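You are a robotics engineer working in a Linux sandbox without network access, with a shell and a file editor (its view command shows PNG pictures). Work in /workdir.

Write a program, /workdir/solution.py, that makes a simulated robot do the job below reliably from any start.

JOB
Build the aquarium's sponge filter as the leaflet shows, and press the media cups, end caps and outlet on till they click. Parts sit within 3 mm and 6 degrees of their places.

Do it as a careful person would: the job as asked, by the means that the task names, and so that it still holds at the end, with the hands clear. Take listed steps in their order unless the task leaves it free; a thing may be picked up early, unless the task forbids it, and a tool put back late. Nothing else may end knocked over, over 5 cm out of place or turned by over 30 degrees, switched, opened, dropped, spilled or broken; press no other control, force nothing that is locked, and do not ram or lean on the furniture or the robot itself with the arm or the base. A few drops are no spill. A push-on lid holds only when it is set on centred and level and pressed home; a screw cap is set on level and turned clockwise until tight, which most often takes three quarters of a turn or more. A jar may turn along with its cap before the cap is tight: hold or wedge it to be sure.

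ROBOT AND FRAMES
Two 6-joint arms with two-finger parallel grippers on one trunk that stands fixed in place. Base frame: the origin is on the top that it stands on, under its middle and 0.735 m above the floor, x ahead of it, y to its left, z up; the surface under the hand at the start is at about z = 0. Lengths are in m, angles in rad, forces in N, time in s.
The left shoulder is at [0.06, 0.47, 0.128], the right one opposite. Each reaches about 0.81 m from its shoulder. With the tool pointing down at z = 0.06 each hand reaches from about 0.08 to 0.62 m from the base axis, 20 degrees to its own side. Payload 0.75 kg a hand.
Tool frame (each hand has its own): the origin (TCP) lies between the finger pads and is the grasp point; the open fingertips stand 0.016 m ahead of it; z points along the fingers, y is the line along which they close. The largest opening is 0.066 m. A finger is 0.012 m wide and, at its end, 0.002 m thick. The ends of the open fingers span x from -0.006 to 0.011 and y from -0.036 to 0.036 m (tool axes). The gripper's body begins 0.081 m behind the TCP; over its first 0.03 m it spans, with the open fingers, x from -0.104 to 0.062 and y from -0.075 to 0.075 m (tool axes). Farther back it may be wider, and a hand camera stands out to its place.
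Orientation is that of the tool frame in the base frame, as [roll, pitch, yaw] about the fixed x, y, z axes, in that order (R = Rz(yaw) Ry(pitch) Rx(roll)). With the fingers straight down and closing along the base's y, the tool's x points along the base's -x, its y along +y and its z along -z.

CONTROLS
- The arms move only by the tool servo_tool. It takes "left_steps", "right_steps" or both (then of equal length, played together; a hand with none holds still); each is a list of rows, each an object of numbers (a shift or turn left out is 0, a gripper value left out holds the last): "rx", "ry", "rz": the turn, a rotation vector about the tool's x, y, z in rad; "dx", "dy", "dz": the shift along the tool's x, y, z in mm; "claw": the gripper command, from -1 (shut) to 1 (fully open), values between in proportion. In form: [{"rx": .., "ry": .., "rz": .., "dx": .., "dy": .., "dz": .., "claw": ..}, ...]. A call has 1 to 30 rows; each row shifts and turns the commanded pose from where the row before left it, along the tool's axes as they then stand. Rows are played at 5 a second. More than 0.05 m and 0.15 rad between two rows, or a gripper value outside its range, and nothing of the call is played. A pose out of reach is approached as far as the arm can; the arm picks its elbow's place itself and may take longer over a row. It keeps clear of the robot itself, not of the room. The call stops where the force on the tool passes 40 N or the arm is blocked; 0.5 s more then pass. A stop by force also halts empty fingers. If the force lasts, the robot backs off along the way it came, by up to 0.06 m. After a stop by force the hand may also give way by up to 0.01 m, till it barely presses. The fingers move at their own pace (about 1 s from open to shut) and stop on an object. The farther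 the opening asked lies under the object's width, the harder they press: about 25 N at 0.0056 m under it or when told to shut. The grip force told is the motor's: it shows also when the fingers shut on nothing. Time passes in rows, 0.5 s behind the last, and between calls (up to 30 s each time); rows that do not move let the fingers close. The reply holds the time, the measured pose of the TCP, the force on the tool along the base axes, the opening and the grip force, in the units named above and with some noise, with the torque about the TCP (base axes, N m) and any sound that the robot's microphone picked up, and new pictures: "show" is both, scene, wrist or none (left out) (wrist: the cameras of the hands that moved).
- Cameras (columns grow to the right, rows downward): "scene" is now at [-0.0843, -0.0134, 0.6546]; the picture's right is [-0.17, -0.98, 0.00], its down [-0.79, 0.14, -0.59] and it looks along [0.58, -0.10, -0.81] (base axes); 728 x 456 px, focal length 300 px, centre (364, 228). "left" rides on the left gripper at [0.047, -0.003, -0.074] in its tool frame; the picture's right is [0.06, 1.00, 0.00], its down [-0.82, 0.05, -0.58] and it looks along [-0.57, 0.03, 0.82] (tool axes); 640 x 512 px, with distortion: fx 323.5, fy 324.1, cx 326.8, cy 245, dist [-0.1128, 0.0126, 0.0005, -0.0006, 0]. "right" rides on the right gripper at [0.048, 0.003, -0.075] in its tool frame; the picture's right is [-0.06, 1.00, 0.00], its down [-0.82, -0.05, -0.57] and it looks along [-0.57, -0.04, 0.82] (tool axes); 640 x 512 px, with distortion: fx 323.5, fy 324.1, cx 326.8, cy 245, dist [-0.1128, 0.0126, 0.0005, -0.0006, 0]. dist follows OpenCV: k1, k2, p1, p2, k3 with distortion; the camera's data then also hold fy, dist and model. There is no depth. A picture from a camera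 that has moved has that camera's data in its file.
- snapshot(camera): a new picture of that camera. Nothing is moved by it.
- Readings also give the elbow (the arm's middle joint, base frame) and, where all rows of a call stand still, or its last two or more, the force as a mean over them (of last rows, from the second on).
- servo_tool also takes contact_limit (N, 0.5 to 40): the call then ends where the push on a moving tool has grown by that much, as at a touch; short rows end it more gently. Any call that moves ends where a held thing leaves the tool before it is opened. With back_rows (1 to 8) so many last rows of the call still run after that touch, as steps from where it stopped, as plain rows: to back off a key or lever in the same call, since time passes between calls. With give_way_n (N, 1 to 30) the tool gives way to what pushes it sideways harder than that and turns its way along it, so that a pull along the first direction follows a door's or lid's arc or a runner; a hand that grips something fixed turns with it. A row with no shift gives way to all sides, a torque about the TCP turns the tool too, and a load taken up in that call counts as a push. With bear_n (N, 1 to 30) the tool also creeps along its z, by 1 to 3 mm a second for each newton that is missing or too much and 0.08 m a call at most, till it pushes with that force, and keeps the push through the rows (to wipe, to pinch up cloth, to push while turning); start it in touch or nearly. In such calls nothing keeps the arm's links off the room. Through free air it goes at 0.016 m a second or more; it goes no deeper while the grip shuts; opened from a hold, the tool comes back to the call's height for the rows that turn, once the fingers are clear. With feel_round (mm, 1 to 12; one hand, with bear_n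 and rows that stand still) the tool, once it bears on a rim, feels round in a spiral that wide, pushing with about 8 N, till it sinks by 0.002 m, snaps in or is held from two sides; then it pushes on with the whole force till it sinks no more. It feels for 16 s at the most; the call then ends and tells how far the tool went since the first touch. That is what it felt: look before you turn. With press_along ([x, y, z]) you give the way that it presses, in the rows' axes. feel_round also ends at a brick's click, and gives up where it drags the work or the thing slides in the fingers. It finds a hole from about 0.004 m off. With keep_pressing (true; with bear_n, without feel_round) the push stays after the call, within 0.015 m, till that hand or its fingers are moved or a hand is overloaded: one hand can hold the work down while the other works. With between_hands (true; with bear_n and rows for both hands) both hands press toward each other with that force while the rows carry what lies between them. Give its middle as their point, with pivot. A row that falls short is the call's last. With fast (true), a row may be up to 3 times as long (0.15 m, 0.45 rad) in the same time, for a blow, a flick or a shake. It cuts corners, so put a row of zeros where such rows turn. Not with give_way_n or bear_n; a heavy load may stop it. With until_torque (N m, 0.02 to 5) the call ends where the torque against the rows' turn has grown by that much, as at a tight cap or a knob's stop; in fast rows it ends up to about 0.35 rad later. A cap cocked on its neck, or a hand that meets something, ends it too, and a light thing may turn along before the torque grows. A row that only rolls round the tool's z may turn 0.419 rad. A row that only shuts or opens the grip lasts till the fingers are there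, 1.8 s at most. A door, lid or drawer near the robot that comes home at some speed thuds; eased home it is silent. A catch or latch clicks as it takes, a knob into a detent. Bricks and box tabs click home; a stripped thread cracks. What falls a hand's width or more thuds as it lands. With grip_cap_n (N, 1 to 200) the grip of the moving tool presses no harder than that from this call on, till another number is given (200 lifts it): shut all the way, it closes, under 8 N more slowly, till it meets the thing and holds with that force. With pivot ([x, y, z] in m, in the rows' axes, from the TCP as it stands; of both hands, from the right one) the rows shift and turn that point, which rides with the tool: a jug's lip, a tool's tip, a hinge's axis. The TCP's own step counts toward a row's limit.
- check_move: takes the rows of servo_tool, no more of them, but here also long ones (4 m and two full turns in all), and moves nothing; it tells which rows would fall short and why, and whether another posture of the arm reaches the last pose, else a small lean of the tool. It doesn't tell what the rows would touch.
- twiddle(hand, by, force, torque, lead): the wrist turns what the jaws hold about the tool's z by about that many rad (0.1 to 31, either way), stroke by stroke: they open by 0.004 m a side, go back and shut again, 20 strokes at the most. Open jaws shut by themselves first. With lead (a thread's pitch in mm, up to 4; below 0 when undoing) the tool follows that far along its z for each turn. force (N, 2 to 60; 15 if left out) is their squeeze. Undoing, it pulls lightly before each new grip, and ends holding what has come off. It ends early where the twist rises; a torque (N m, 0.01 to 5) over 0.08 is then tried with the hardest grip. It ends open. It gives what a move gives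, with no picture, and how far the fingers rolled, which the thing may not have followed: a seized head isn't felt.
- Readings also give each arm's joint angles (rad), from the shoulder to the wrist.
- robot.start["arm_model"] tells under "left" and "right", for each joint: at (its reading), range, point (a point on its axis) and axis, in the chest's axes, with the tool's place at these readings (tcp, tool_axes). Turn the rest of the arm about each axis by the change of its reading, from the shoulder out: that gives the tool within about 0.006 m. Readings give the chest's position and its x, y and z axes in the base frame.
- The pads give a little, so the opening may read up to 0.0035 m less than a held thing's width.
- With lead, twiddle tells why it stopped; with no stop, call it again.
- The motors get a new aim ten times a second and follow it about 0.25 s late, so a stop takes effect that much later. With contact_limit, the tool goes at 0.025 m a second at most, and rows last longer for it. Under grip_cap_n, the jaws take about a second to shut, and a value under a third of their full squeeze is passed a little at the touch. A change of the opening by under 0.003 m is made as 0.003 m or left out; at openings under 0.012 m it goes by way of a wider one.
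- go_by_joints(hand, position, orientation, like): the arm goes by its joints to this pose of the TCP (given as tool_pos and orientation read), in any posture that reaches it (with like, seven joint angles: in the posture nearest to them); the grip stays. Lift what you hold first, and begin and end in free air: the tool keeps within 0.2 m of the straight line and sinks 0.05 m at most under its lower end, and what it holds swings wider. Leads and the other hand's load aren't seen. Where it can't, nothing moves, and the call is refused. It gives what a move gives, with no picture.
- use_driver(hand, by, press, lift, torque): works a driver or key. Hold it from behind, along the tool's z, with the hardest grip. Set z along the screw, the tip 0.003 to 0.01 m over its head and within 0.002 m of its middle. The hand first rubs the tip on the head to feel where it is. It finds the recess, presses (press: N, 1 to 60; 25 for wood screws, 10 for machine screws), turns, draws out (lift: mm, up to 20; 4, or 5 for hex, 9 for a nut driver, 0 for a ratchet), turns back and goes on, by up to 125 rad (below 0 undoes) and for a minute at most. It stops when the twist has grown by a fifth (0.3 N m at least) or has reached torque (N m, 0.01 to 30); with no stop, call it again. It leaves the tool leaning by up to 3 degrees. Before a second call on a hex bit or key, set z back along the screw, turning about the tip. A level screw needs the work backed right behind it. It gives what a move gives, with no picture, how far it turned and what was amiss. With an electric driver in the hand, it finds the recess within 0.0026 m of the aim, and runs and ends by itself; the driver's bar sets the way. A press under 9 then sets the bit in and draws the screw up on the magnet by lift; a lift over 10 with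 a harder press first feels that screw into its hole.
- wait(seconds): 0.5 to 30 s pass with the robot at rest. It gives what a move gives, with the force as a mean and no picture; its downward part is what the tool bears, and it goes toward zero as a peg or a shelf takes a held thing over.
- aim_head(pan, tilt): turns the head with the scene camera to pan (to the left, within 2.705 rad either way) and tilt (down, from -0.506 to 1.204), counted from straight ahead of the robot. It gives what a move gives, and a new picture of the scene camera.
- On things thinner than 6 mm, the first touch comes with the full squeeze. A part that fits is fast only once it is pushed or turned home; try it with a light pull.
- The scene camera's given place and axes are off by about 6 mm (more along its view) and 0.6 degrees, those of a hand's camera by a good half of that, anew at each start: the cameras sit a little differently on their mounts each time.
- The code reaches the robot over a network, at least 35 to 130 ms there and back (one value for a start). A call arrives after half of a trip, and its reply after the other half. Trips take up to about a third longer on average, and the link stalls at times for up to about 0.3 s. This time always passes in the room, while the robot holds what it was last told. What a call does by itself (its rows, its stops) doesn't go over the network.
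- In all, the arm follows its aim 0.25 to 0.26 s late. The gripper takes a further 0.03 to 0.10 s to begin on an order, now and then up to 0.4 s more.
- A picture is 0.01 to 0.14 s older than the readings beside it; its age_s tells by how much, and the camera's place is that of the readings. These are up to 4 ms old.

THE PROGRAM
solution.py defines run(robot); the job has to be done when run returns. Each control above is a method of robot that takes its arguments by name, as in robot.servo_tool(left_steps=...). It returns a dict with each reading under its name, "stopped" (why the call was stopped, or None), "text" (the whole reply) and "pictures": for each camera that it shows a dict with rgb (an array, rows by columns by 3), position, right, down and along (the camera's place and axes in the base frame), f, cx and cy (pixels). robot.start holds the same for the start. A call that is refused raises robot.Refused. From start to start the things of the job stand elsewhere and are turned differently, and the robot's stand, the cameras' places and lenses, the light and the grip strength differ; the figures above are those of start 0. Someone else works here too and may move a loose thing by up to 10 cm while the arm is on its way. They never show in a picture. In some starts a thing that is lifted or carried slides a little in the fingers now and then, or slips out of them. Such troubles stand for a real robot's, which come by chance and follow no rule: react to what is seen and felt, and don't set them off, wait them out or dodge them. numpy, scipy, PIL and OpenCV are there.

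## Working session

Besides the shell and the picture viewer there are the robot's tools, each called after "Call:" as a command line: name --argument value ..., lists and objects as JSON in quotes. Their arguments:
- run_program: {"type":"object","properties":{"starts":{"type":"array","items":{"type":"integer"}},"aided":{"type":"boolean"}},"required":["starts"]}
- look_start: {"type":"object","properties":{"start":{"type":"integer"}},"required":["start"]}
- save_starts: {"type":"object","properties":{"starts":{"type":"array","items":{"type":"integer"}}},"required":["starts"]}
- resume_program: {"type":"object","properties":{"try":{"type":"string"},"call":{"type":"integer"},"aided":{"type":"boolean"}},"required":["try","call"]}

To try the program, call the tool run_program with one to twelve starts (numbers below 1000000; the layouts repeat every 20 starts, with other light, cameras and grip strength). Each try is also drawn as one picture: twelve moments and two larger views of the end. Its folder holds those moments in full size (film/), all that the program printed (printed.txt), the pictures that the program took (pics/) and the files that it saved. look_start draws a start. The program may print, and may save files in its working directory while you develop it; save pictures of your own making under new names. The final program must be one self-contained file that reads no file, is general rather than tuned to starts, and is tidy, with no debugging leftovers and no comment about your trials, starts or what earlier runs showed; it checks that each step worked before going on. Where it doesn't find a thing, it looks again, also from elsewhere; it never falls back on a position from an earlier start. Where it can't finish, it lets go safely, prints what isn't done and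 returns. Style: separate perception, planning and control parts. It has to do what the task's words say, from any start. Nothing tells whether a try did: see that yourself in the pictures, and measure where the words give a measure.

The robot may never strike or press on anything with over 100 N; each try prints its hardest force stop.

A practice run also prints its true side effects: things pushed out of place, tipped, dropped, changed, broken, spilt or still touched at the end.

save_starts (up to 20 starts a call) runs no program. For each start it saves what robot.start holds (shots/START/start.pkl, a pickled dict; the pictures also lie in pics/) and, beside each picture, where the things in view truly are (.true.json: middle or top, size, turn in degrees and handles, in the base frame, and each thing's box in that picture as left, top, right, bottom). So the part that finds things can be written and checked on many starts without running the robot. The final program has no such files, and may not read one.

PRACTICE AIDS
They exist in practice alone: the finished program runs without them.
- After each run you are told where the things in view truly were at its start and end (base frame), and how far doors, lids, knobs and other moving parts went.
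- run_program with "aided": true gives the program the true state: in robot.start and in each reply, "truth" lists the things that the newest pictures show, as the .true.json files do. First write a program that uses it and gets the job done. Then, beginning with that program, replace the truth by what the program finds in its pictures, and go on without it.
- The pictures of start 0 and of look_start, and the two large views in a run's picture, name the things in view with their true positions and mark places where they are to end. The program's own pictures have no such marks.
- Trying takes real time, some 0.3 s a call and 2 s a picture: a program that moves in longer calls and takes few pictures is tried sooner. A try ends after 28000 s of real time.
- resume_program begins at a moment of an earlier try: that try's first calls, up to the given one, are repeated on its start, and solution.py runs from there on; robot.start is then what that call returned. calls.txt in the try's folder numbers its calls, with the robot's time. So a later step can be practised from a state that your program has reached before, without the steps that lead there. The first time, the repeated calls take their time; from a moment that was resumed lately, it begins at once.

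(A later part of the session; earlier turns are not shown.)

```bash
cd /workdir/dev; cat pa_job.py
```

```text
# ======================================================================
# Control, part 2: the job, step by step.
# ======================================================================

class Job:
    """Fetches one part after another, puts it on, and sees that it sits."""

    MOST_MOVES = 60
    MOST_FAILURES = 7
    MOST_PRESSES = 3
    STRIDE = 30 * MM
    TRIES = np.array([0 * X, 0 * X, -X, X, -Y, Y]) * 1.4 * MM
    PUSHES = (4, 9, 14, 18, 22, 26)

    def __init__(self, robot):
        self.robot, self.world = robot, World(robot.start)
        self.arms = {limb: Arm(robot, self.world, limb) for limb in self.world.limbs.values()}
        self.strategy = Strategy(self.world)
        self.move, self.lost_at, self.presses, self.searches = None, [], Counter(), 0
        self.finished = False

    def other(self, limb):
        return next(each for each in self.arms if each is not limb)

    def limb_near(self, point):
        return self.world.limbs["left" if point[1] > 0 else "right"]

    # ---- moving

    def way_to(self, limb, tool):
        held = [body for body in self.world.bodies if body.parent is limb.tool]
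        load = [(body.kind, body.local) for body in held]
        return route(limb, limb.linkage.solve(tool), self.world.things([limb] + held), load)

    def travel(self, limb, tool, width=None):
        corners = self.way_to(limb, tool)
        if corners is None:
            raise Stuck("there is no free way for the %s arm" % limb.side)
        self.arms[limb].follow(corners, self.STRIDE, width=width)

    def park(self, limb):
        side = np.sign(limb.chain.shoulder[1])
        tool = pose([0.24, side * 0.36, 0.24]) @ about(Z, -side * 40 * DEG) @ about(Y, 170 * DEG)
        if np.abs(tool - limb.tool.pose).max() > 0.05:
            self.travel(limb, tool, WIDEST)

    def go_watch(self, limb, target, slant, across=np.zeros(3), keep_off=()):
        """Brings a hand's camera to where it sees a point.  Tells whether there is such a place."""
        things = self.world.things([limb])
        for tool in islice(viewpoints(limb, target, slant, things + list(keep_off), things, across), 6):
            if (corners := self.way_to(limb, tool)) is not None:
                self.arms[limb].follow(corners, self.STRIDE)
                return True
        return False

    # ---- looking

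    def picture(self, camera):
        return Picture(camera, self.robot.snapshot(camera=camera)["pictures"][camera])

    def survey(self):
        """Calibrates the hands' cameras, and finds everything on the board."""
        world = self.world
        pictures = {camera: Picture(camera, data) for camera, data in self.robot.start["pictures"].items()}
        for side in world.limbs:
            world.calibrate(pictures[side])
        world.review(pictures["scene"])
        for side in world.limbs:
            world.observe(pictures[side], world.bodies)
        self.overlook()
        for y in (0.12, 0.3, -0.12, -0.3):
            unsure = [body for body in world.loose(*PARTS) if not upright(body.pose) or body.kind.keyed]
            self.look_at(np.array([0.4, y, 0.07]), unsure)

    def overlook(self):
        """Clears the view and looks over the whole table."""
        for limb in self.arms:
            self.park(limb)
        for body in self.world.loose(*PARTS):
            body.loosen(body.slack(0.4))
        self.world.review(self.picture("scene"), margin=0.2 * bool(self.lost_at))

    def look_at(self, point, afresh=(), limb=None, across=np.zeros(3)):
        """Has a close look at a point and at what stands round it."""
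        limb = limb or self.limb_near(point)
        self.park(self.other(limb))
        if self.go_watch(limb, point, 28 * DEG, across):
            return self.world.review(self.picture(limb.side), afresh, 0.2 * bool(self.lost_at))
        return set()

    def search(self):
        """Looks closely where parts were lost, then over the board and beyond it, till nothing is missing."""
        self.searches += 1
        jitter = np.random.default_rng(self.searches).uniform(-0.04, 0.04, 2)
        grid = [(x, side * y) for side in (1, -1) for x, y in ((0.42, 0.06), (0.27, 0.08), (0.27, 0.3), (0.44, 0.3))]
        for spot in self.lost_at[-1:] + list(grid + jitter):
            if self.world.missing():
                self.look_at(np.r_[spot, 0.06])

    def sight(self, limbs, body):
        """Measures a held part, and the work beneath it, with some hands' cameras."""
        seen, work = set(), self.world.work()
        for limb in limbs:
            matches = self.world.observe(self.picture(limb.side), work + [body])
            seen |= {each for each, match in matches.items() if match.good}
        if body not in seen:
            raise Stuck("the %s is not seen in the hand" % body.kind.name)
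        return seen.intersection(work)

    # ---- handling

    def take(self, move):
        """Grips a part where it is."""
        body, carry = move.body, move.carry
        limb, arm, planned = carry.limb, self.arms[carry.limb], body.pose
        grasp = inverse(planned) @ carry.take
        self.travel(limb, backed_off(carry.take, STAND_OFF), opening_for(carry.width))
        for distance, within in ((0.4 * STAND_OFF, 2 * MM), (0, 1.5 * MM)):
            afresh = [body] if distance and not upright(planned) else []
            seen = self.world.review(self.picture(limb.side), afresh)
            shift = twist_between(carry.take, body.pose @ grasp)
            if body not in seen or np.linalg.norm(shift[:3]) > 8 * MM or np.linalg.norm(shift[3:]) > 12 * DEG:
                raise Stuck("the %s is not where it was" % body.kind.name)
            arm.settle(backed_off(body.pose @ grasp, distance), PAD, within)
        if not arm.grip(carry.width, body.kind.soft):
            arm.open(opening_for(carry.width))
            raise Stuck("the %s was missed" % body.kind.name)
        body.attach(limb.tool)

    def lift(self, move):
        limb, body = move.carry.limb, move.body
        self.arms[limb].glide(shifted(limb.tool.pose, 30 * MM * Z))
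        body.loosen(body.slack(1.5))
        self.sight([limb], body)

    def bring(self, move, base, seat, depth):
        """Carries the held part over a place."""
        fitting = Fitting(move.carry.limb, move.body, base, seat)
        fitting.planned = move.carry.put
        fitting.plan(move.carry.width, self.world.things([move.body], limbs=False), depth + HOVER)
        self.travel(fitting.limb, fitting.tool(depth + HOVER))
        move.body.loosen(move.body.slack(1.2))
        return fitting

    def let_go(self, move, parent):
        limb = move.carry.limb
        arm = self.arms[limb]
        arm.relax()
        move.body.attach(parent)
        arm.open(opening_for(move.carry.width))
        move.body.loosen(spread(1.5, 2))
        arm.glide(backed_off(limb.tool.pose, STAND_OFF))

    def set_down(self, move):
        """Sets the held part down on a free spot of the board."""
        board = self.world.of_kind(BOARD)[0]
        fitting = self.bring(move, board, inverse(board.pose) @ move.spot, 0)
        arm = self.arms[fitting.limb]
        self.world.observe(self.picture(fitting.limb.side), self.world.bodies)
        arm.settle(fitting.tool(9 * MM), fitting.tip(), 2.5 * MM)
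        arm.glide(fitting.tool(-1.5 * MM), 2.5 * MM, free=False)
        self.let_go(move, self.world.belief)
        move.body.rest(move.spot, 2)
        self.move = None

    def put_on(self, move):
        """Brings the held part to its place and sets it in.  Returns the cameras that see it there."""
        step, body, limb = move.step, move.body, move.carry.limb
        arm, helper = self.arms[limb], self.other(limb)
        fitting = self.bring(move, self.world.foot, step.seat, step.depth)
        sweep = limb.pieces(fitting.tool(0)) + limb.pieces(backed_off(fitting.tool(0), STAND_OFF))
        mouth, across = transform(self.world.foot.pose @ step.seat, step.depth * Z), np.cross(limb.tool.pose[:3, 1], Z)
        watchers = [limb] + [helper] * self.go_watch(helper, mouth, 60 * DEG, across, sweep)
        for aside in self.TRIES:
            fitting.seat = shifted(step.seat, aside)
            self.line_up(fitting, step, watchers)
            if self.enter(fitting, step):
                body.step = step
                return fitting, watchers
            arm.glide(fitting.tool(step.depth + 12 * MM))
            self.loosen_work()
            body.loosen(body.slack(1))
        raise Stuck("the %s does not go on" % body.kind.name)

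    def line_up(self, fitting, step, watchers):
        """Brings the part square over the mouth of its place, till looking again changes little."""
        for height in (11 * MM, 6 * MM, 6 * MM, 6 * MM):
            before = fitting.tool(step.depth)
            if not self.sight(watchers, fitting.body):
                raise Stuck("the foot is not where it was")
            change = twist_between(before, fitting.tool(step.depth))
            self.arms[fitting.limb].settle(fitting.tool(step.depth + height), fitting.tip(), 1.3 * MM)
            if height < 10 * MM and np.linalg.norm(change[:3]) < 3 * MM and np.linalg.norm(change[3:]) < 3 * DEG:
                return
            fitting.body.loosen(fitting.body.slack(0.4))

    def enter(self, fitting, step):
        """Lowers the part past the mouth of its place.  Tells whether it went in, or will once it is eased."""
        arm = self.arms[fitting.limb]
        arm.glide(fitting.tool(step.depth - 7 * MM), 2.5 * MM, free=False)
        if fitting.height() > step.depth - 3.5 * MM:
            arm.lean(fitting.tool(fitting.height()), fitting.tip(), 4)
        return step.kind.soft or fitting.height() < step.depth - 3.5 * MM

    def slide_on(self, fitting, width):
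        """Takes a soft part down its shaft.  If its bore is still squashed, the jaws ease so that it slides down."""
        arm = self.arms[fitting.limb]
        if fitting.limb.width > width - 4 * MM:
            arm.glide(fitting.tool(3 * MM), 5 * MM, free=False)
        else:
            arm.open(width - 2.5 * MM, idle_rows=6)

    def press(self, fitting, step):
        """Presses harder and harder till the part clicks, if it is one that does, or slides in the jaws."""
        arm = self.arms[fitting.limb]
        for force in self.PUSHES if step.clicks and not fitting.body.clicked else self.PUSHES[:2]:
            if not arm.clicked and fitting.height() > -3.5 * MM:
                arm.lean(fitting.tool(max(fitting.height(), 0)), fitting.tip(), force)

    def loosen_work(self, dragged=0.0):
        """Allows for the work having been pushed a little, and the foot dragged by about so much."""
        for body in self.world.work():
            body.loosen(body.slack(1.0 + dragged / MM if body.kind is FOOT else 0.3))

    def leave_on(self, move, watchers):
        """Lets go of a part that is on its place."""
        move.body.clicked |= move.step.clicks and self.arms[move.carry.limb].clicked
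        self.let_go(move, self.world.foot)
        self.move = None
        self.check(move.body, move.step, watchers)

    def check(self, body, step, watchers):
        """Looks whether a part that has just been let go is home."""
        world = self.world
        self.loosen_work(world.misfit(body, step)[0])
        height, tilt = (0.4, 0.4) if body.clicked else (3, 1.5)
        body.place(world.foot, step.seat, spread(np.array([0.4, 0.4, height]), np.array([tilt, tilt, 4])))
        seen = [body in world.review(self.picture(limb.side)) for limb in watchers]
        if body not in world.bodies:
            self.lost_at.append(body.pose[:2, 3])
            raise Stuck("the %s has not stayed on" % body.kind.name)
        self.presses[step] += 1
        down = body.clicked or any(seen) and world.sits(body, 2.5 * MM)
        body.home = down and body.clicked == step.clicks and world.misfit(body, step)[3] < 4 * DEG
        if down and not body.home and self.presses[step] >= self.MOST_PRESSES:
            self.leave_be(body)
        if not down and not world.engaged(body, step):
            body.rest(body.pose, 1, leaning=True)

    def leave_be(self, body):
        print("the %s is on its place, but it is not sure that it is home" % body.kind.name)
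        body.home, self.presses[body.step] = True, self.MOST_PRESSES

    def audit(self):
        """Opens again the step of a part that has been lifted or knocked askew.  One that has clicked is fast."""
        for body in self.world.bodies:
            if (body.home and not body.clicked and self.presses[body.step] < self.MOST_PRESSES
                    and not self.world.sits(body, 4.5 * MM)):
                print("the %s has been pushed out of its seat" % body.kind.name)
                body.home = False

    # ---- the course of the work

    def choose(self):
        """The next move, on a part that has just been seen from close by."""
        world, examined = self.world, []
        if world.missing() and (self.searches < len(self.lost_at) + 1 or self.lacking()):
            self.search()
        for _ in range(6):
            if self.lacking():
                self.search()
            if self.lacking():
                raise Stuck("not found: " + ", ".join(kind.name for kind in world.missing()))
            move = self.strategy.next_move()
            if move.body in examined:
                break
            examined.append(move.body)
            middle, across = transform(move.body.pose, move.body.kind.centre), np.cross(move.body.pose[:3, 2], Z)
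            self.look_at(middle, [move.body], move.carry.limb, across)
        if move.carry.limb is None and move.body.step:
            self.leave_be(move.body)
        if move.carry.limb is None or move.body not in world.bodies:
            raise Stuck("there is no way to take a %s" % move.step.kind.name)
        return move

    def lacking(self):
        """Whether something is missing that is needed for the next step."""
        missing = self.world.missing()
        return any(missing[kind] for kind in (BOARD, FOOT, self.world.open_steps()[0].kind))

    def advance(self):
        """Makes the next move."""
        move = self.choose()
        limb = move.carry.limb
        self.park(self.other(limb))
        self.move = move
        self.take(move)
        if move.spot is not None:
            self.strategy.relays[move.body] += 1
            self.lift(move)
            self.set_down(move)
            return
        if move.body.step:
            fitting, watchers = Fitting(limb, move.body, self.world.foot, move.step.seat), [limb]
        else:
            self.lift(move)
            fitting, watchers = self.put_on(move)
        if move.step.kind.soft:
            self.slide_on(fitting, move.carry.width)
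        else:
            self.press(fitting, move.step)
        self.leave_on(move, watchers)

    def recover(self):
        """After a mishap: frees the hand and takes it out of the way.  A part on its place stays there."""
        move, body, limb = self.move, self.move.body, self.move.carry.limb
        arm, taken = self.arms[limb], body.parent is limb.tool
        self.strategy.shunned.append(limb.tool.pose if taken else move.carry.take)
        if taken and body.step:
            self.leave_on(move, [limb])
        elif taken and arm.holds():
            clear = self.world.foot.pose @ move.step.seat @ pose((move.step.depth + HOVER) * Z)
            arm.glide(shifted(limb.tool.pose, np.clip(clear[2, 3] - body.pose[2, 3], 10 * MM, 0.1) * Z))
            self.park(self.other(limb))
            self.set_down(self.strategy.aside(move))
        else:
            if taken:
                self.world.bodies.remove(body)
                self.lost_at.append(body.pose[:2, 3])
                self.loosen_work()
            arm.open(opening_for(move.carry.width))
            arm.glide(backed_off(limb.tool.pose, STAND_OFF))
            self.move = None

    def inspect(self):
        """Looks at the finished filter from both sides; a part that has come off opens its step again."""
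        middle = transform(self.world.foot.pose, 0.12 * Z)
        for limb in self.arms:
            if self.go_watch(limb, middle, 60 * DEG, Y):
                self.world.review(self.picture(limb.side))
            self.park(limb)
        self.audit()
        self.finished = not self.world.open_steps()

    def attempt(self, action):
        """Tells whether an action ran to its end."""
        try:
            action()
            return True
        except (Stuck, self.robot.Refused, np.linalg.LinAlgError) as trouble:
            print(trouble)
            return False

    def proceed(self):
        """One round of the work: the next move or, after the last, a look at the result."""
        if self.move:
            self.recover()
        self.overlook()
        self.audit()
        if self.world.open_steps():
            self.advance()
        else:
            self.inspect()

    def stand_clear(self):
        if self.move:
            self.recover()
        for limb in self.arms:
            self.park(limb)

    def run(self):
        self.attempt(self.survey)
        failures = 0
        for _ in range(self.MOST_MOVES):
            failures = 0 if self.attempt(self.proceed) else failures + 1
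            if self.finished or failures == self.MOST_FAILURES:
                break
        if not any(self.attempt(self.stand_clear) for _ in range(3)) and self.move:
            self.attempt(lambda: self.arms[self.move.carry.limb].open(WIDEST))
        for step in self.world.open_steps():
            print("not done: the %s is not home on its place" % step.kind.name)


def run(robot):
    Job(robot).run()
```

```bash
cd /workdir/dev; cat p8_plan.py
```

```text
# ======================================================================
# Planning: how to hold a part, with which arm, from where to watch, and the way there.
# ======================================================================

class Stuck(Exception):
    """The work cannot go on in the way that was tried."""


JAW_PLAY = 6.5 * MM
STAND_OFF = 55 * MM
HOVER = 22 * MM
PITCHES = np.arange(-170, 181, 10) * DEG
SIGHT_LINE = np.array([-np.sin(14 * DEG), 0, np.cos(14 * DEG)])

Hold = namedtuple("Hold", "tools width cost")
Carry = namedtuple("Carry", "cost limb width take put")
NO_CARRY = Carry(np.inf, None, None, None, None)


def opening_for(width):
    return min(width + 2 * JAW_PLAY, WIDEST)


def backed_off(tool, distance):
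    """The tool drawn up and back from where it holds a part."""
    return shifted(tool, distance * unit(Z - tool[..., :3, 2]))


@cache
def holds_of(kind):
    """The ways to hold a part.  Each lists tool poses, in the part's frame, that are all alike."""
    holds = []
    for grip, pitch, shallow in product(kind.grips, PITCHES, (False, True)):
        pad = PAD + shallow * 3 * MM * Z
        tools = grip.frames @ about(Y, np.pi - pitch) @ pose(-pad)
        holds += [Hold(alike, grip.width, grip.cost + 1.5 * shallow)
                  for alike in (tools[:, None] if kind.keyed else [tools])]
    return holds


def hold_on(body, width):
    """The hold that a hand has on a part."""
    tool = inverse(body.local)
    if body.kind.keyed:
        return Hold(tool[None], width, 0)
    return Hold(ALL_ROUND @ about(Z, np.arctan2(tool[0, 1], tool[1, 1])) @ tool, width, 0)


def squared(kind, frame):
    """The pose of a round part that lies, rolled so that its y is level."""
    if kind.keyed or abs(frame[2, 2]) > 0.95:
        return frame
    return frame @ about(Z, np.arctan2(frame[2, 1], frame[2, 0]))


def clearance(limb, angles, width, obstacles, load=()):
    """For each obstacle and posture, the gap as a share of what is wanted.

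    More room is wanted round the hand's body and the arm than round the fingertips.
    """
    upper, fore, tool = limb.linkage.frames(angles)
    hand = np.vstack([transform(at, shape.points) for shape, at in [(PALM, np.eye(4))] + jaws(width)])
    clouds = [(transform(tool, hand), np.clip(6 * MM - 0.12 * hand[:, 2], 0, 22 * MM)),
              (transform(fore, FOREARM.points), 22 * MM), (transform(upper, UPPER_ARM.points), 22 * MM)]
    clouds += [(transform(tool @ at, shape.points), 4 * MM) for shape, at in load]
    shares = np.full((len(obstacles), len(angles)), 9.0)
    for points, wanted in clouds:
        low, high = points.min(1) - FAR, points.max(1) + FAR
        for index, (shape, frame) in enumerate(obstacles):
            corners = transform(frame, shape.points)
            near = ((low < corners.max(0)) & (high > corners.min(0))).all(1)
            if near.any():
                local = transform(inverse(frame), points[near])
                gaps = np.min([solid.gap(local) for solid in shape.solids], 0)
                share = np.where(gaps < FAR, gaps / wanted, 9).min(1)
                shares[index, near] = np.minimum(shares[index, near], share)
    return shares


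def awkwardness(limb, tools):
    """What tool poses cost whatever stands round them: joints near their ends, twist and slant."""
    angles = limb.linkage.solve(tools)
    room, slant = limb.chain.room(angles), np.arccos(np.clip(-tools[..., 2, 2], -1, 1))
    cost = (2 * np.clip(1 - room / (20 * DEG), 0, 1) ** 2 + 0.3 * angles[..., 3] ** 2
            + ((slant - 25 * DEG) / (35 * DEG)) ** 2)
    return np.where((room > 0) & (slant < 82 * DEG) & (np.abs(tools[..., 2, 1]) < 0.35), cost, np.inf)


def crowding(limb, tools, width, obstacles):
    """What tool poses cost for being close to obstacles."""
    angles = limb.linkage.solve(tools)
    shares = clearance(limb, angles, width, obstacles)
    cost = np.where(shares > 0.45, np.clip(1.6 - shares, 0, None) ** 2, np.inf).sum(0)
    return np.where(limb.chain.room(angles) > 0, cost, np.inf)


class Site:
    """A part at some pose among obstacles, with the height by which it has to come and go.

    Tool poses like the `shunned` ones, which have failed before, cost extra.
    """

    def __init__(self, kind, frame, obstacles, rise=HOVER, shunned=()):
        self.kind, self.frame, self.rise = kind, squared(kind, frame), rise
        self.obstacles, self.shunned = obstacles, shunned
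        self.least, self.best = cache(self._least), cache(self._best)

    def _least(self, limb):
        """For each hold, a cost that it cannot fall below."""
        return awkwardness(limb, self.frame @ np.array([hold.tools for hold in holds_of(self.kind)])).min(1)

    def _best(self, limb, index):
        return self.judge(limb, holds_of(self.kind)[index])

    def judge(self, limb, hold):
        """The least cost of a hold, with the way in and out, and the tool's pose for it."""
        tools = self.frame @ hold.tools
        costs, obstacles = awkwardness(limb, tools), self.obstacles + [(self.kind, self.frame)]
        for failed in self.shunned:
            costs += np.exp(-(((tools - failed)[:, :3] / (0.6, 0.6, 0.6, 20 * MM)) ** 2).sum((1, 2)))
        for stage in (tools, backed_off(tools, STAND_OFF / 2), backed_off(tools, STAND_OFF),
                      shifted(tools, self.rise * Z)):
            possible = np.isfinite(costs)
            if possible.any():
                costs[possible] += crowding(limb, stage[possible], opening_for(hold.width), obstacles)
        return costs.min(), tools[costs.argmin()]


def plan_carry(limbs, take, put, limit=np.inf):
    """The best way to bring a part from one site to another, if one costs less than the limit."""
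    holds, best = holds_of(take.kind), NO_CARRY
    options = [(hold.cost + take.least(limb)[index] + put.least(limb)[index], index, limb)
               for limb in limbs for index, hold in enumerate(holds)]
    for least, index, limb in sorted(options, key=lambda option: option[0]):
        if least >= limit:
            break
        taking, start = take.best(limb, index)
        if least - take.least(limb)[index] + taking < limit:
            putting, end = put.best(limb, index)
            if holds[index].cost + taking + putting < limit:
                limit = holds[index].cost + taking + putting
                best = Carry(limit, limb, holds[index].width, start, end)
    return best


def viewpoints(limb, target, slant, obstacles, screens, across):
    """Tool poses, the best first, from which the hand's camera sees round a point.

    It looks about `slant` from straight down, and rather not along the direction `across`.
    """
    heading, pitch, distance = (a.ravel() for a in np.meshgrid(
        np.arange(0, 360, 15) * DEG, np.arange(-30, 61, 15) * DEG, (0.16, 0.2, 0.25)))
    back = shifted(np.tile(np.eye(4), (len(pitch), 1, 1)), -limb.mount[:3, 3] - distance[:, None] * SIGHT_LINE)
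    tools = shifted(about(Z, heading) @ about(Y, np.pi - pitch) @ back, target)
    looks = tools[:, :3, :3] @ SIGHT_LINE
    costs = (0.5 * awkwardness(limb, tools) + ((np.arccos(-looks[:, 2]) - slant) / (25 * DEG)) ** 2
             + 15 * distance + 3 * (unit(looks * (1, 1, 0)) @ across) ** 2)
    marks = target + np.random.default_rng(0).uniform(-15 * MM, 15 * MM, (40, 3))
    judged = np.zeros(len(tools), bool)
    while costs.min() < np.inf:
        index = costs.argmin()
        if judged[index]:
            costs[index] = np.inf
            yield tools[index]
        else:
            eye = transform(tools[index], limb.mount[:3, 3])
            depth = cast([(shape.solids, shifted(frame, -eye)) for shape, frame in screens], unit(marks - eye))[1]
            costs[index] += 8 * np.mean(depth < distance[index] - 35 * MM)
            costs[index] += crowding(limb, tools[index, None], limb.width, obstacles)[0]
            judged[index] = True


def route(limb, goal, obstacles, load=()):
    """Postures that lead to the goal posture, rising and drawing back as far as needed to clear everything."""
    linkage, chain = limb.linkage, limb.chain
    ends = np.array([linkage.angles, goal])
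    tools, best = linkage.frames(ends)[2], (0.0, None)
    for retreat, height in product((0, 0.06, 0.12), np.r_[0, np.arange(0.12, 0.42, 0.04)]):
        vias = shifted(tools, -retreat * tools[:, :3, 2])
        vias[:, 2, 3] = np.maximum(vias[:, 2, 3], height)
        vias = vias[np.abs(vias - tools).max((1, 2)) > 0]
        corners = np.array([ends[0], *np.clip(linkage.solve(vias), chain.LOW, chain.HIGH), ends[1]])
        path, way = resample(chain, corners, 12 * MM)
        shares = clearance(limb, path, limb.width, obstacles, load).min(0)
        near_ends = np.minimum(shares[0] + way / 0.03, shares[-1] + (way[-1] - way) / 0.03)
        if (shares >= np.minimum(0.85 * near_ends - 0.1, 4)).all():
            return corners
        spare = (shares - np.minimum(near_ends - 0.4, 0.4)).min()
        if spare > best[0]:
            best = spare, corners
    return best[1]


def resample(chain, corners, step, ease=False):
    """Postures along straight joint moves between corners, about a step of the hand apart."""
    fine = np.vstack([np.linspace(a, b, 30) for a, b in zip(corners, corners[1:])])
    probes = transform(chain.tool(fine), 0.25 * np.array([0 * X, -Z, 0.7 * X, 0.7 * Y]))
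    way = np.r_[0, np.cumsum(np.linalg.norm(np.diff(probes, axis=0), axis=2).max(1))]
    marks = np.linspace(0, 1, int(way[-1] / step * (1.3 if ease else 1)) + 2)
    marks = way[-1] * (marks - ease * 0.1 * np.sin(2 * np.pi * marks))
    return np.array([np.interp(marks, way, column) for column in fine.T]).T, marks


class Fitting:
    """A held part and its place, which rides on another body."""

    def __init__(self, limb, body, base, seat):
        self.limb, self.body, self.base, self.seat = limb, body, base, seat
        self.planned = limb.tool.pose

    def plan(self, width, obstacles, rise):
        """Chooses the tool's pose for the way in which the part now sits in the hand."""
        site = Site(self.body.kind, self.base.pose @ self.seat, obstacles, rise)
        cost, tool = site.judge(self.limb, hold_on(self.body, width))
        if cost < np.inf:
            self.planned = tool
        return cost

    def tool(self, height):
        """The tool's pose that holds the part square to its place and so far above it."""
        seat = self.base.pose @ self.seat
        if not self.body.kind.keyed:
            part = (self.planned @ self.body.local)[:3, :3]
            seat = pose(seat[:3, 3], turn_between(part[:, 2], seat[:3, 2]) @ part)
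        return shifted(seat, height * Z) @ inverse(self.body.local)

    def height(self):
        return self.body.pose[2, 3] - (self.base.pose @ self.seat)[2, 3]

    def tip(self):
        """The middle of the part's underside, in the tool's frame."""
        return self.body.local[:3, 3]


Move = namedtuple("Move", "step body carry spot")


class Strategy:
    """Chooses the next move.  A part that could not go straight to its place is first set down anew."""

    AWKWARD = 4.5

    def __init__(self, world):
        self.world, self.limbs = world, list(world.limbs.values())
        self.shunned, self.relays = [], Counter()

    def candidates(self, step):
        """The parts that could go to a place; one that sits on it or lies on the work has to go first."""
        world = self.world
        if world.part_on(step):
            return [world.part_on(step)]
        loose = world.loose(step.kind)
        return [body for body in loose if world.over(world.foot, transform(body.pose, body.kind.points)).any()] or loose

    def forecast(self):
        """For each open step the best move, and the site to which it leads."""
        world, used, fitted = self.world, [], []
        for step in world.open_steps():
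            best, put, seat = Move(step, None, NO_CARRY, None), None, world.foot.pose @ step.seat
            for body in [body for body in self.candidates(step) if body not in used] or world.loose(step.kind):
                if body not in used:
                    obstacles = world.things(used + [body], limbs=False) + fitted
                    take = Site(step.kind, body.pose, obstacles, HOVER, self.shunned)
                    site = Site(step.kind, seat, obstacles, step.depth + HOVER, self.shunned)
                    carry = plan_carry(self.limbs, take, site, best.carry.cost)
                    if best.body is None or carry.cost < best.carry.cost:
                        best, put = Move(step, body, carry, None), site
            yield best, put
            used.append(best.body)
            fitted.append((step.kind, seat))

    def next_move(self):
        """The move for the first open step, unless a part had better be set down anew while there is room."""
        first = None
        for move, put in self.forecast():
            first = first or move
            if move.body and not move.body.step and move.carry.cost > self.AWKWARD and self.relays[move.body] < 3:
                relay = self.relay(move, put)
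                if relay.spot is not None:
                    return relay
        return first

    def relay(self, move, put):
        """A move that sets the part down where it is easier to take when its turn comes."""
        kind, limit, best = move.body.kind, move.carry.cost - 1, move
        obstacles = self.world.things([move.body], limbs=False)
        take = Site(kind, move.body.pose, obstacles, HOVER, self.shunned)
        for frame in self.resting_places(move.body):
            onward = plan_carry(self.limbs, Site(kind, frame, put.obstacles), put, limit)
            if onward.limb:
                there = plan_carry(self.limbs, take, Site(kind, frame, obstacles), 3 * (limit - onward.cost))
                if there.limb:
                    limit, best = onward.cost + there.cost / 3, Move(move.step, move.body, there, frame)
        return best

    def aside(self, move):
        """A move that gets rid of the held part, leaving it upright if it can.

        If the fingers reach below the part, it has to be let go a little above the board.
        """
        body, hold = move.body, hold_on(move.body, move.carry.width)
        obstacles = self.world.things([body], limbs=False)
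        for height in np.array([0, 8, 16, 30]) * MM:
            frames = [shifted(frame, height * Z) for frame in self.resting_places(body)]
            options = [(*Site(body.kind, frame, obstacles).judge(move.carry.limb, hold), frame) for frame in frames]
            cost, tool, frame = min(options, key=lambda option: option[0] + 3 * (not upright(option[2])))
            if cost < np.inf:
                return move._replace(carry=move.carry._replace(put=tool), spot=frame)
        raise Stuck("there is no place to set the %s down" % body.kind.name)

    def resting_places(self, body):
        kind = body.kind
        return [pose(spot) @ about(Z, yaw) @ rest
                for spot, rest in product(self.free_spots(body), kind.rests[:kind.steady])
                for yaw in (np.arange(0, 360, 30) * DEG if kind.keyed or not upright(rest) else [0])]

    def free_spots(self, body):
        """The roomiest place on the board to either side of the foot, the nearer one first."""
        board = self.world.of_kind(BOARD)[0].pose
        grid = np.array([(x, y, 0) for x in np.arange(-0.11, 0.06, 0.015) for y in np.arange(-0.34, 0.35, 0.02)])
        spots = transform(board, grid)
        others = np.vstack([transform(other.pose, other.kind.points) for other in self.world.bodies
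                            if other is not body and other.kind is not BOARD])
        room = np.linalg.norm(spots[:, None, :2] - others[:, :2], axis=2).min(1)
        merit = np.minimum(room, 0.11) - 0.2 * np.hypot(spots[:, 0] - 0.32, np.abs(spots[:, 1]) - 0.2)
        chosen = [spots[np.where(side * grid[:, 1] > 0, merit, -1).argmax()] for side in (-1, 1)]
        return sorted(chosen, key=lambda spot: np.linalg.norm(spot - body.pose[:3, 3]))
```

```bash
cd /workdir/dev; cat p3_parts.py p6_find.py p9_control.py
```

```text
class Shape:
    """Solids in a common frame, and points on them for checks of clearance."""

    def __init__(self, solids, spacing=8):
        self.solids = solids
        self.points = np.vstack([solid.skin(spacing * MM) for solid in solids])
        self.centre = (self.points.min(0) + self.points.max(0)) / 2
        self.reach = np.linalg.norm(self.points - self.centre, axis=1).max()


Grip = namedtuple("Grip", "frames width cost")
ALL_ROUND = about(Z, np.arange(0, 360, 15) * DEG)


def grip_at(height, width, cost=0.0, turns=ALL_ROUND, aside=0.0):
    """A place to take a part (mm).  The jaws close along the y axis of any of the turns."""
    return Grip(pose(np.array([aside, 0, height]) * MM) @ turns, width * MM, cost)


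class Kind(Shape):
    """A sort of thing.  Its frame is in the middle of its underside, z along its axis.

    `lying` lists how else it can be set down than upright, and `fallen` how else it may be found,
    both as (tilt, roll about its axis) in degrees.
    A keyed thing is one that does not look the same from all round; a soft one squashes in a grip.
    """

    def __init__(self, name, count, paint, solids, grips=(), lying=(), fallen=(), keyed=False, soft=False, spacing=8):
        super().__init__(solids, spacing)
        self.name, self.count, self.paint = name, count, PAINTS.index(paint)
        self.grips, self.keyed, self.soft, self.steady = grips, keyed, soft, 1 + len(lying)
        turns = [about(Y, tilt * DEG) @ about(Z, roll * DEG) for tilt, roll in ((0, 0), *lying, *fallen)]
        self.rests = [self._set_down(frame) for frame in turns]
        self.samples = self._sample_surface(int(100 + 1200 * self.reach))

    def _sample_surface(self, count):
        """Points spread evenly over the outer surface, with their normals and paints."""
        corners = np.vstack([solid.triangles for solid in self.solids])
        areas = np.linalg.norm(np.cross(corners[:, 1] - corners[:, 0], corners[:, 2] - corners[:, 0]), axis=1)
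        random = np.random.default_rng(0)
        chosen = np.searchsorted(np.cumsum(areas), (np.arange(count) + 0.5) / count * areas.sum())
        points = np.einsum("nk,nkj->nj", random.dirichlet(np.ones(3), count), corners[chosen])
        normals = np.vstack([solid.normals[solid.faces] for solid in self.solids])[chosen]
        paints = np.concatenate([solid.paint[solid.faces] for solid in self.solids])[chosen]
        outer = np.min([solid.gap(points + 0.5 * MM * normals) for solid in self.solids], 0) > 0
        return points[outer], normals[outer], paints[outer]

    def _set_down(self, frame):
        """The turned part standing on z = 0, with its middle over the origin."""
        middle, lowest = transform(frame, self.centre), transform(frame, self.points)[:, 2].min()
        return shifted(frame, -np.r_[middle[:2], lowest])


BOARD_TOP = 9 * MM
FOOT_TOP = 24.2 * MM
STUD_PITCH = 64.2
SPOUT = pose((0, 0, 22.6 * MM), turn(-Y * np.pi / 2))

FOOT = Kind("foot", 1, "slate", [box((-34.9, -100, 0), (34.9, 100, 24.2), "slate", rounding=5)] + [
    solid.moved(pose((0, y * MM, 0))) for y in (-STUD_PITCH, 0, STUD_PITCH)
    for solid in (lathe([(7.9, 24.2), (7.9, 33.1), (6.6, 34.4)], "green"), disc(4.9, 34.4, "slate"))
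], keyed=True)
CUP = Kind("media cup", 2, "slate", [
    lathe([(25, 0), (25, 10)], "slate"), lathe([(24.4, 10), (24.4, 18)], "unsure"),
    lathe([(24.4, 18), (24.4, 34)], "media"), lathe([(25, 34), (25, 46)], "slate"), disc(8.3, 46, "unsure"),
], [grip_at(36, 50), grip_at(26, 50, 1)], [(90, 0)])
TUBE = Kind("lift tube", 1, "clear green", [
    lathe([(13.3, 0), (13.3, 16.4), (9.7, 20)], "black"),
    lathe([(8.7, 20), (8.7, 159), (7.7, 160)], "clear green"),
], [grip_at(80, 17.4), grip_at(60, 17.4, 0.5), grip_at(100, 17.4, 1), grip_at(125, 17.4, 3)], [(91.8, 0)])
STRAINER = Kind("strainer", 2, "green", [
    lathe([(6.6, 0), (7.6, 1), (7.6, 11.5)], "green"), lathe([(13.9, 11.5), (13.9, 15.2)], "green"),
    lathe([(7.9, 15.2), (7.9, 85.2), (6.8, 86.3)], "green"),
], [grip_at(45, 15.8), grip_at(60, 15.8, 0.5), grip_at(74, 15.8, 1.5)], [(94.8, 0)], [(68, 0)])
SPONGE = Kind("sponge", 2, "blue", [
    lathe([(25.7, 0), (25.7, 60.2)], "blue"), disc(8.3, 60.2, "deep blue"), disc(8.3, 0, "deep blue"),
], [grip_at(42, 51.4), grip_at(30, 51.4, 0.5)], [(90, 0)], soft=True)
CAP = Kind("end cap", 2, "black", [lathe([(13.85, 0), (13.85, 16.3), (12.2, 18)], "black")],
           [grip_at(11, 27.7)], [(90, 0)])
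OUTLET = Kind("outlet", 1, "green", [
    lathe([(13.5, 0), (13.5, 31.1), (9.6, 35)], "green"), disc(9.1, 0, "deep green"),
    lathe([(8.25, 0), (8.25, 26.1)], "green").moved(SPOUT), disc(6.7, 26.1, "black").moved(SPOUT),
], [grip_at(22.6, 27, 0, about(Z, [0, np.pi])), grip_at(22.6, 39.6, 0, about(Z, [-np.pi / 2, np.pi / 2]), -6.3),
    grip_at(17.5, 35, 1, about(X, [-np.pi / 2, np.pi / 2]))],
    [(90, 101), (90, -101)], [(180, 0)], keyed=True)
BLOCK = Kind("block", 2, "wood", [box((-20.1, -20.1, 0), (20.1, 20.1, 13.6), "wood"), disc(9, 13.6, "bore")],
             keyed=True)
BOARD = Kind("board", 1, "board", [box((-162, -439.5, -9), (162, 439.5, 0), "board")], keyed=True, spacing=40)
PARTS = (CUP, TUBE, STRAINER, SPONGE, CAP, OUTLET)
KINDS = (BOARD, BLOCK, FOOT, *PARTS)

TABLE = Shape([box((-150, -700, -20), (800, 700, 0), "wood")], 400)
LEAFLET_ROOM = Shape([Solid(np.array([(x, y, z) for y in (-440, 440) for x, z in (
    (184, -9), (334, 256), (420, 256), (420, -9))]) * MM, "room")], 200)


@dataclass(eq=False)
class Step:
    kind: Kind
    seat: np.ndarray
    depth: float
    clicks: bool


def steps_for(kind, studs, height, depth, clicks):
    """Where parts belong in the foot's frame, and how far they slide on to get there (mm)."""
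    return [Step(kind, pose(np.array([0, stud * STUD_PITCH, height]) * MM), depth * MM, clicks)
            for stud in studs]


STEPS = (steps_for(CUP, (1, -1), 24.2, 10.2, True) + steps_for(TUBE, (0,), 24.2, 10.2, False)
         + steps_for(STRAINER, (1, -1), 58.7, 11.5, False) + steps_for(SPONGE, (1, -1), 73.9, 71.1, False)
         + steps_for(CAP, (1, -1), 134.5, 10.5, True) + steps_for(OUTLET, (0,), 172.2, 12, True))


def finger(side):
    """One finger in the tool's frame with the jaws shut: blade, root and knuckle."""
    tip = [(x, y, 16.6) for x in (-2.4, 7.6) for y in (0, 1.6)]
    waist = [(-21.6, 5.3, -36.6), (-21.6, 20, -36.6), (18.2, 5.3, -36.6), (18.2, 25.1, -36.6)]
    root = [(x, y, -74) for x in (-35, 19.7) for y in (9.1, 29)]
    knuckle = [(16.1 + 10.9 * np.cos(a), y, 10.9 * np.sin(a) - 50)
               for a in np.arange(16) * np.pi / 8 for y in (6.5, 30.5)]
    return Shape([Solid(np.array(corners) * (MM, side * MM, MM), "finger")
                  for corners in (tip + waist, waist + root, knuckle)], 7)


FINGERS = {side: finger(side) for side in (-1, 1)}
WIDEST = 66 * MM
PAD = np.array([2.6, 0, 11]) * MM
PALM = Shape([box(low, high, "unsure") for low, high in (
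    ((-28, -76, -112), (28, 76, -77)), ((30, -16, -102), (64, 16, -72)),
    ((-106, -38, -155), (-25, 38, -84)), ((-32, -35, -225), (32, 35, -112)))], 12)
FOREARM = Shape([box((-38, -45, -30), (38, 45, 320), "unsure")], 25)
UPPER_ARM = Shape([box((-85, -60, -40), (45, 60, 330), "unsure")], 40)


# ======================================================================
# Perception, part 3: finding things whose place is not known.
# ======================================================================

WORK_PLACE = np.array([0.35, 0])

Sighting = namedtuple("Sighting", "kind rest leaning frame quality gain share")


class Finder:
    """Looks in one picture for things that would explain it better than the known ones do."""

    LEAST_SHARE = 0.3
    LEAST_QUALITY = 0.55
    GOOD_QUALITY = 0.85
    LEVELS = np.array([0, 9, 22.6, 33.2, 55, 69.2, 79.2, 143.1]) * MM

    def __init__(self, picture, view, scenery, level):
        """`view` is the camera's pose; `level` gives the height of the ground at points."""
        self.picture, self.view, self.scenery, self.level = picture, view, list(scenery), level
        self.stride = 1 if picture.camera == "scene" else 2
        columns, rows = np.meshgrid(*(np.arange(0, n, self.stride) for n in picture.size))
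        self.grid = rows.shape
        self.rays = picture.rays(np.stack([columns, rows], -1).reshape(-1, 2).astype(float))
        _, self.depth, paint = cast(self.scenery, self.rays)
        shades = picture.shades[rows, columns].reshape(-1, 3)
        ground = paint == PAINTS.index("board")
        if ground.sum() < 2000:
            spots = transform(view, self.rays * np.minimum(self.depth, 9)[:, None])
            ground |= (paint == PAINTS.index("wood")) & (np.abs(spots[:, :2] - WORK_PLACE) < (0.1, 0.25)).all(1)
        if ground.any():
            shades = shades - np.median(shades[ground], 0)
        self.misfits = np.array([self._misfit(shades, look) for look in SHADES])
        self.misfits[:2] = 0.5
        self.misfit = self.misfits[paint, np.arange(len(paint))]
        self.telling = paint > 1

    @staticmethod
    def _misfit(shades, look):
        """From 0 to 1: how unlike a paint each pixel is."""
        tolerance = np.r_[0.5, [0.06 + 0.2 * np.hypot(*look[1:])] * 2].astype(np.float32)
        return 1 - np.exp(-0.25 * (((shades - look) / tolerance) ** 2).sum(1))

    def _cover(self, kind, frame):
        """The pixels that a thing would take, with their depth and paint; and how many it spans."""
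        which, depth, paint = cast([(kind.solids, inverse(self.view) @ frame)], self.rays)
        shown = np.flatnonzero((depth < self.depth + 2 * MM) & (which == 0))
        return shown, depth[shown], paint[shown], (which == 0).sum()

    def gain(self, kind, frame):
        """By how many pixels a thing improves the explanation, and that as a share of its size."""
        shown, _, paint, spanned = self._cover(kind, frame)
        telling = self.telling[shown] & (paint > 1)
        gain = (self.misfit[shown] - self.misfits[paint, shown])[telling].sum()
        return gain, gain / max(telling.sum(), 0.4 * spanned, 1)

    def refutes(self, kind, frame):
        """Whether the picture shows other colours where a thing should be."""
        shown, _, paint, spanned = self._cover(kind, frame)
        misfits = self.misfits[paint, shown][paint > 1]
        return len(misfits) > max(25, 0.3 * spanned) and (misfits.mean() > 0.8 or self.gain(kind, frame)[1] < -0.15)

    def _rough_gains(self, kind, frames):
        """About the same for many poses, from points on the surface."""
        points, normals, paints = kind.samples
        seen = inverse(self.view) @ frames
        points, normals = transform(seen, points), normals @ np.swapaxes(seen[:, :3, :3], 1, 2)
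        distance = np.linalg.norm(points, axis=2)
        area = np.clip(-(points * normals).sum(2), 0, None) / distance ** 3
        pixels = self.picture.project(points)
        column, row = np.moveaxis(np.rint(pixels / self.stride).astype(int), -1, 0)
        at = np.ravel_multi_index((row, column), self.grid, mode="clip")
        counts = self.picture.inside(pixels, 0) & self.telling[at] & (distance < self.depth[at] + 4 * MM)
        return (area * counts * (self.misfit[at] - self.misfits[paints, at])).sum(1)

    def _guesses(self, kind, rest, region):
        """Promising poses of one kind in one way of resting."""
        middle = transform(rest, kind.centre)[2]
        gains = (self.misfit - self.misfits[kind.paint]) * self.telling
        rays = self.rays[gains > 0.45] @ self.view[:3, :3].T
        rays, eye = rays[rays[:, 2] < -0.2], self.view[:3, 3]
        spots = np.vstack([eye + rays * (height + middle - eye[2]) / rays[:, 2:] for height in self.LEVELS])
        spots = spots[np.abs(spots[:, 2] - middle - self.level(kind, spots)) < 3 * MM]
        pitch = max(7 * MM, kind.reach / 8)
        cells, sizes = np.unique(np.rint(spots[region(spots), :2] / pitch), axis=0, return_counts=True)
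        spots = cells[np.argsort(-sizes)[:400]] * pitch
        yaws = np.arange(0, 360, 20) * DEG if kind.keyed or rest[2, 2] ** 2 < 0.9 else [0.0]
        trials = np.array([(*spot, yaw) for spot in spots for yaw in yaws]).reshape(-1, 3)
        if not len(trials):
            return []

        def frames(trials):
            lifts = np.c_[trials[:, :2], self.level(kind, trials)]
            return shifted(about(Z, trials[:, 2]) @ rest, lifts)

        def gains_of(trials):
            return np.concatenate([self._rough_gains(kind, frames(trials[first:first + 1000]))
                                   for first in range(0, len(trials), 1000)])

        random, gains, guesses = np.random.default_rng(0), gains_of(trials), []
        while gains.max() > 0 and len(guesses) < 2 * kind.count + 3:
            best = trials[gains.argmax()]
            turned = np.cos(trials[:, 2] - best[2]) < 0.5
            gains[(np.linalg.norm(trials[:, :2] - best[:2], axis=1) < kind.reach) & ~turned] = 0
            for scale in (0.6, 0.3, 0.15):
                near = best + np.vstack([np.zeros(3), random.normal(size=(50, 3))]) * scale * (pitch, pitch, 0.35)
                best = near[gains_of(near).argmax()]
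            guesses.append(frames(best[None])[0])
        return guesses

    def _sightings(self, kind, rest, flat):
        """A guess, sharpened on the picture's edges: resting flat if it may and, if that fits badly, leaning."""
        back = inverse(self.view)
        if not self.picture.frames(kind, back @ rest) or self.gain(kind, rest)[1] < 0.6 * self.LEAST_SHARE:
            return
        for leaning in [False] * flat + [True] * (kind in PARTS):
            doubt = both(back[:3, :3]) @ resting_doubt(kind, rest, 1, leaning) @ both(back[:3, :3]).T
            match = Match(self.picture, kind.solids, back @ rest, doubt, self.scenery)
            frame = self.view @ match.frame
            yield Sighting(kind, rest, leaning, frame, match.quality, *self.gain(kind, frame))
            if match.quality > self.GOOD_QUALITY:
                return

    def find(self, wanted, region, known, seats):
        """Up to so many things of each kind.  Large things go first, lest small ones are seen in them.

        `known` are sightings (with no rest) that stand unless a better one is found;
        `seats` are poses off the ground at which things may be, as (kind, pose).
        """
        wanted = Counter(wanted)
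        for kinds in ((BOARD,), (FOOT,), (SPONGE, CUP, BLOCK), (TUBE, STRAINER, OUTLET), (CAP,)):
            kinds = [kind for kind in kinds if wanted[kind] > 0]
            guesses = [(kind, frame, not 0.2 < abs(rest[2, 2]) < 0.9) for kind in kinds
                       for rest in kind.rests for frame in self._guesses(kind, rest, region)]
            guesses += [(kind, frame, False) for kind, frame in seats if kind in kinds]
            sightings = [sighting for guess in guesses for sighting in self._sightings(*guess)]
            sightings += [sighting for sighting in known if sighting.kind in kinds]
            while sightings := [s for s in sightings if wanted[s.kind] > 0
                                and s.share > self.LEAST_SHARE and s.quality > self.LEAST_QUALITY]:
                best = max(sightings, key=self._merit)
                yield best
                wanted[best.kind] -= 1
                self.accept(best.kind, best.frame)
                sightings = [Sighting(*s[:5], *self.gain(s.kind, s.frame)) for s in sightings]

    @staticmethod
    def _merit(sighting):
        """Where a round thing shows too small to tell how it rests, it is taken to stand upright."""
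        usual = upright(sighting.frame) and not sighting.kind.keyed
        merit = (sighting.gain + 6 * np.sqrt(sighting.gain) * usual) * (1 + sighting.quality)
        return merit * (1.04 if sighting.rest is None else 1) * (0.9 if sighting.leaning else 1)

    def accept(self, kind, frame):
        """Adds a thing to what explains the picture."""
        shown, self.depth[shown], paint, _ = self._cover(kind, frame)
        self.misfit[shown], self.telling[shown] = self.misfits[paint, shown], kind is BOARD
        self.scenery.append((kind.solids, inverse(self.view) @ frame))


# ======================================================================
# Control, part 1: moving a soft arm exactly.
# ======================================================================

def claw_for(width):
    return float(np.clip(2 * width / WIDEST - 1, -1, 1))


class Arm:
    """Drives one arm.  Its joints trail their aims by friction and load; both are made up for."""

    FRICTION = np.array([0.11, 0.72, 0.42, 0.1, 0.22, 0.12]) * DEG
    DROOP = np.array([0, -1.55, -0.55, 0, -0.1, 0]) * DEG
    STIFFNESS = np.array([60, 265, 227, 45, 45, 20])
    SOFT_GRIP, FIRM_GRIP = 4, 200
    MOST_ROWS = 30

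    def __init__(self, robot, world, limb):
        self.robot, self.world, self.limb, self.chain = robot, world, limb, limb.chain
        self.aim, self.clicked, self.least_width = self._aims(limb.linkage.read, 0), False, 0.0

    def _aims(self, postures, leads):
        return postures + leads + self.DROOP * self.chain.weight(postures)

    def _lead(self):
        """By how much the joints' aims are ahead of them."""
        return self.aim - self._aims(self.limb.linkage.read, 0)

    def _send(self, rows, **options):
        """Plays rows and takes in the readings.  Returns why they were stopped, if they were."""
        reply = self.robot.servo_tool(**{self.limb.side + "_steps": rows}, **options)
        self.world.read(reply)
        self.clicked |= any(sound in str(reply.get("heard")) for sound in ("snap", "click"))
        if reply["stopped"]:
            read = self.limb.linkage.read
            self.aim = read if "now the measured" in reply["stopped"] else self._aims(read, 0)
            if "left the tool" in reply["stopped"]:
                self.least_width = 0.0
        return reply["stopped"]

    def holds(self):
        """Whether the jaws are still held apart by what they gripped."""
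        return self.limb.width > self.least_width > 0

    def _play(self, postures, leads, free, width=None):
        """Aims at each of the postures (as read) in turn, each with its lead on the joints."""
        aims, rows = np.vstack([self.aim, self._aims(postures, leads)]), []
        tools = self.chain.tool(aims)
        for before, after in zip(tools, tools[1:]):
            step = twist_between(np.eye(4), inverse(before) @ after)
            count = int(max(np.linalg.norm(step[:3]) / 0.045, np.linalg.norm(step[3:]) / 0.14)) + 1
            values = step / count / np.r_[[MM] * 3, [1] * 3]
            rows += [dict(zip(("dx", "dy", "dz", "rx", "ry", "rz"), map(float, values))) for _ in range(count)]
        if width is not None:
            rows[0]["claw"] = claw_for(width)
        for first in range(0, len(rows), self.MOST_ROWS):
            if stopped := self._send(rows[first:first + self.MOST_ROWS]):
                raise Stuck("the %s arm %s" % (self.limb.side, stopped))
        self.aim = aims[-1]
        if free:
            lead = self._lead()
            self.aim = self.aim - 0.6 * (lead - np.clip(lead, -self.FRICTION, self.FRICTION))
        if self.least_width and not self.holds():
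            raise Stuck("the %s hand has lost its part" % self.limb.side)

    def _postures(self, tools):
        return self.limb.linkage.solve(tools @ inverse(self.limb.tool.local))

    def _against_friction(self, trend):
        return self.FRICTION * np.tanh(trend / (0.12 * DEG))

    def follow(self, corners, step, free=True, width=None):
        """Goes through true postures at a step of the hand per row."""
        path = self.limb.linkage.as_read(resample(self.chain, corners, step, ease=True)[0])
        index = np.r_[:len(path), len(path) - 1]
        trend = path[np.minimum(index + 2, len(path) - 1)] - path[np.maximum(index - 2, 0)]
        self._play(path[index], self._against_friction(trend), free, width)

    def glide(self, tool, step=10 * MM, **options):
        """Goes to a true pose of the tool along a straight line."""
        start = self.limb.tool.pose
        twist = twist_between(start, tool)
        shares = np.linspace(0, 1, int(np.linalg.norm(twist[:3]) / (10 * MM)) + 2)
        self.follow(self._postures(np.array([nudged(start, share * twist) for share in shares])), step, **options)

    def settle(self, tool, point, within, tries=4, **options):
        """Corrects the tool's pose till a point that rides on it is close enough, sideways above all."""
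        for _ in range(tries):
            miss = transform(tool, point) - transform(self.limb.tool.pose, point)
            if np.hypot(*miss[:2]) < within and abs(miss[2]) < 2.5 * within:
                return
            self.glide(tool, 5 * MM, **options)

    def lean(self, tool, point, force):
        """Keeps the tool at a true pose, and bears straight down on a point that rides on it."""
        angles = self._postures(tool)
        slopes = lever(tool[:3, :3] @ point) @ self.chain.jacobian(angles)
        down = np.r_[-Z, 0, 0, 0]
        lead = force * slopes.T @ down / self.STIFFNESS
        if force > 0:
            lead += self._against_friction(np.linalg.solve(slopes, 3 * MM * down))
        posture = self.limb.linkage.as_read(angles)
        former = self.aim - self._aims(posture, 0)
        self._play(np.array([posture] * 5), np.array([(former + lead) / 2] + [lead] * 4), free=False)

    def relax(self):
        """Stops pressing on whatever the hand or its load touches."""
        self.lean(self.limb.tool.pose, PAD, 0)

    def open(self, width, idle_rows=0):
        self.least_width = 0.0
        self._send([{"claw": claw_for(width)}] + [{}] * idle_rows)

    def grip(self, width, soft):
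        """Shuts the jaws on something this wide, a soft thing only lightly.  Tells whether it is there."""
        self._send([{"claw": -1.0}], grip_cap_n=self.SOFT_GRIP if soft else self.FIRM_GRIP)
        if soft:
            self._send([{}] * 6)
        self.clicked, self.least_width = False, width - (20 if soft else 5) * MM
        return self.holds() and self.limb.width < width + 3 * MM
```

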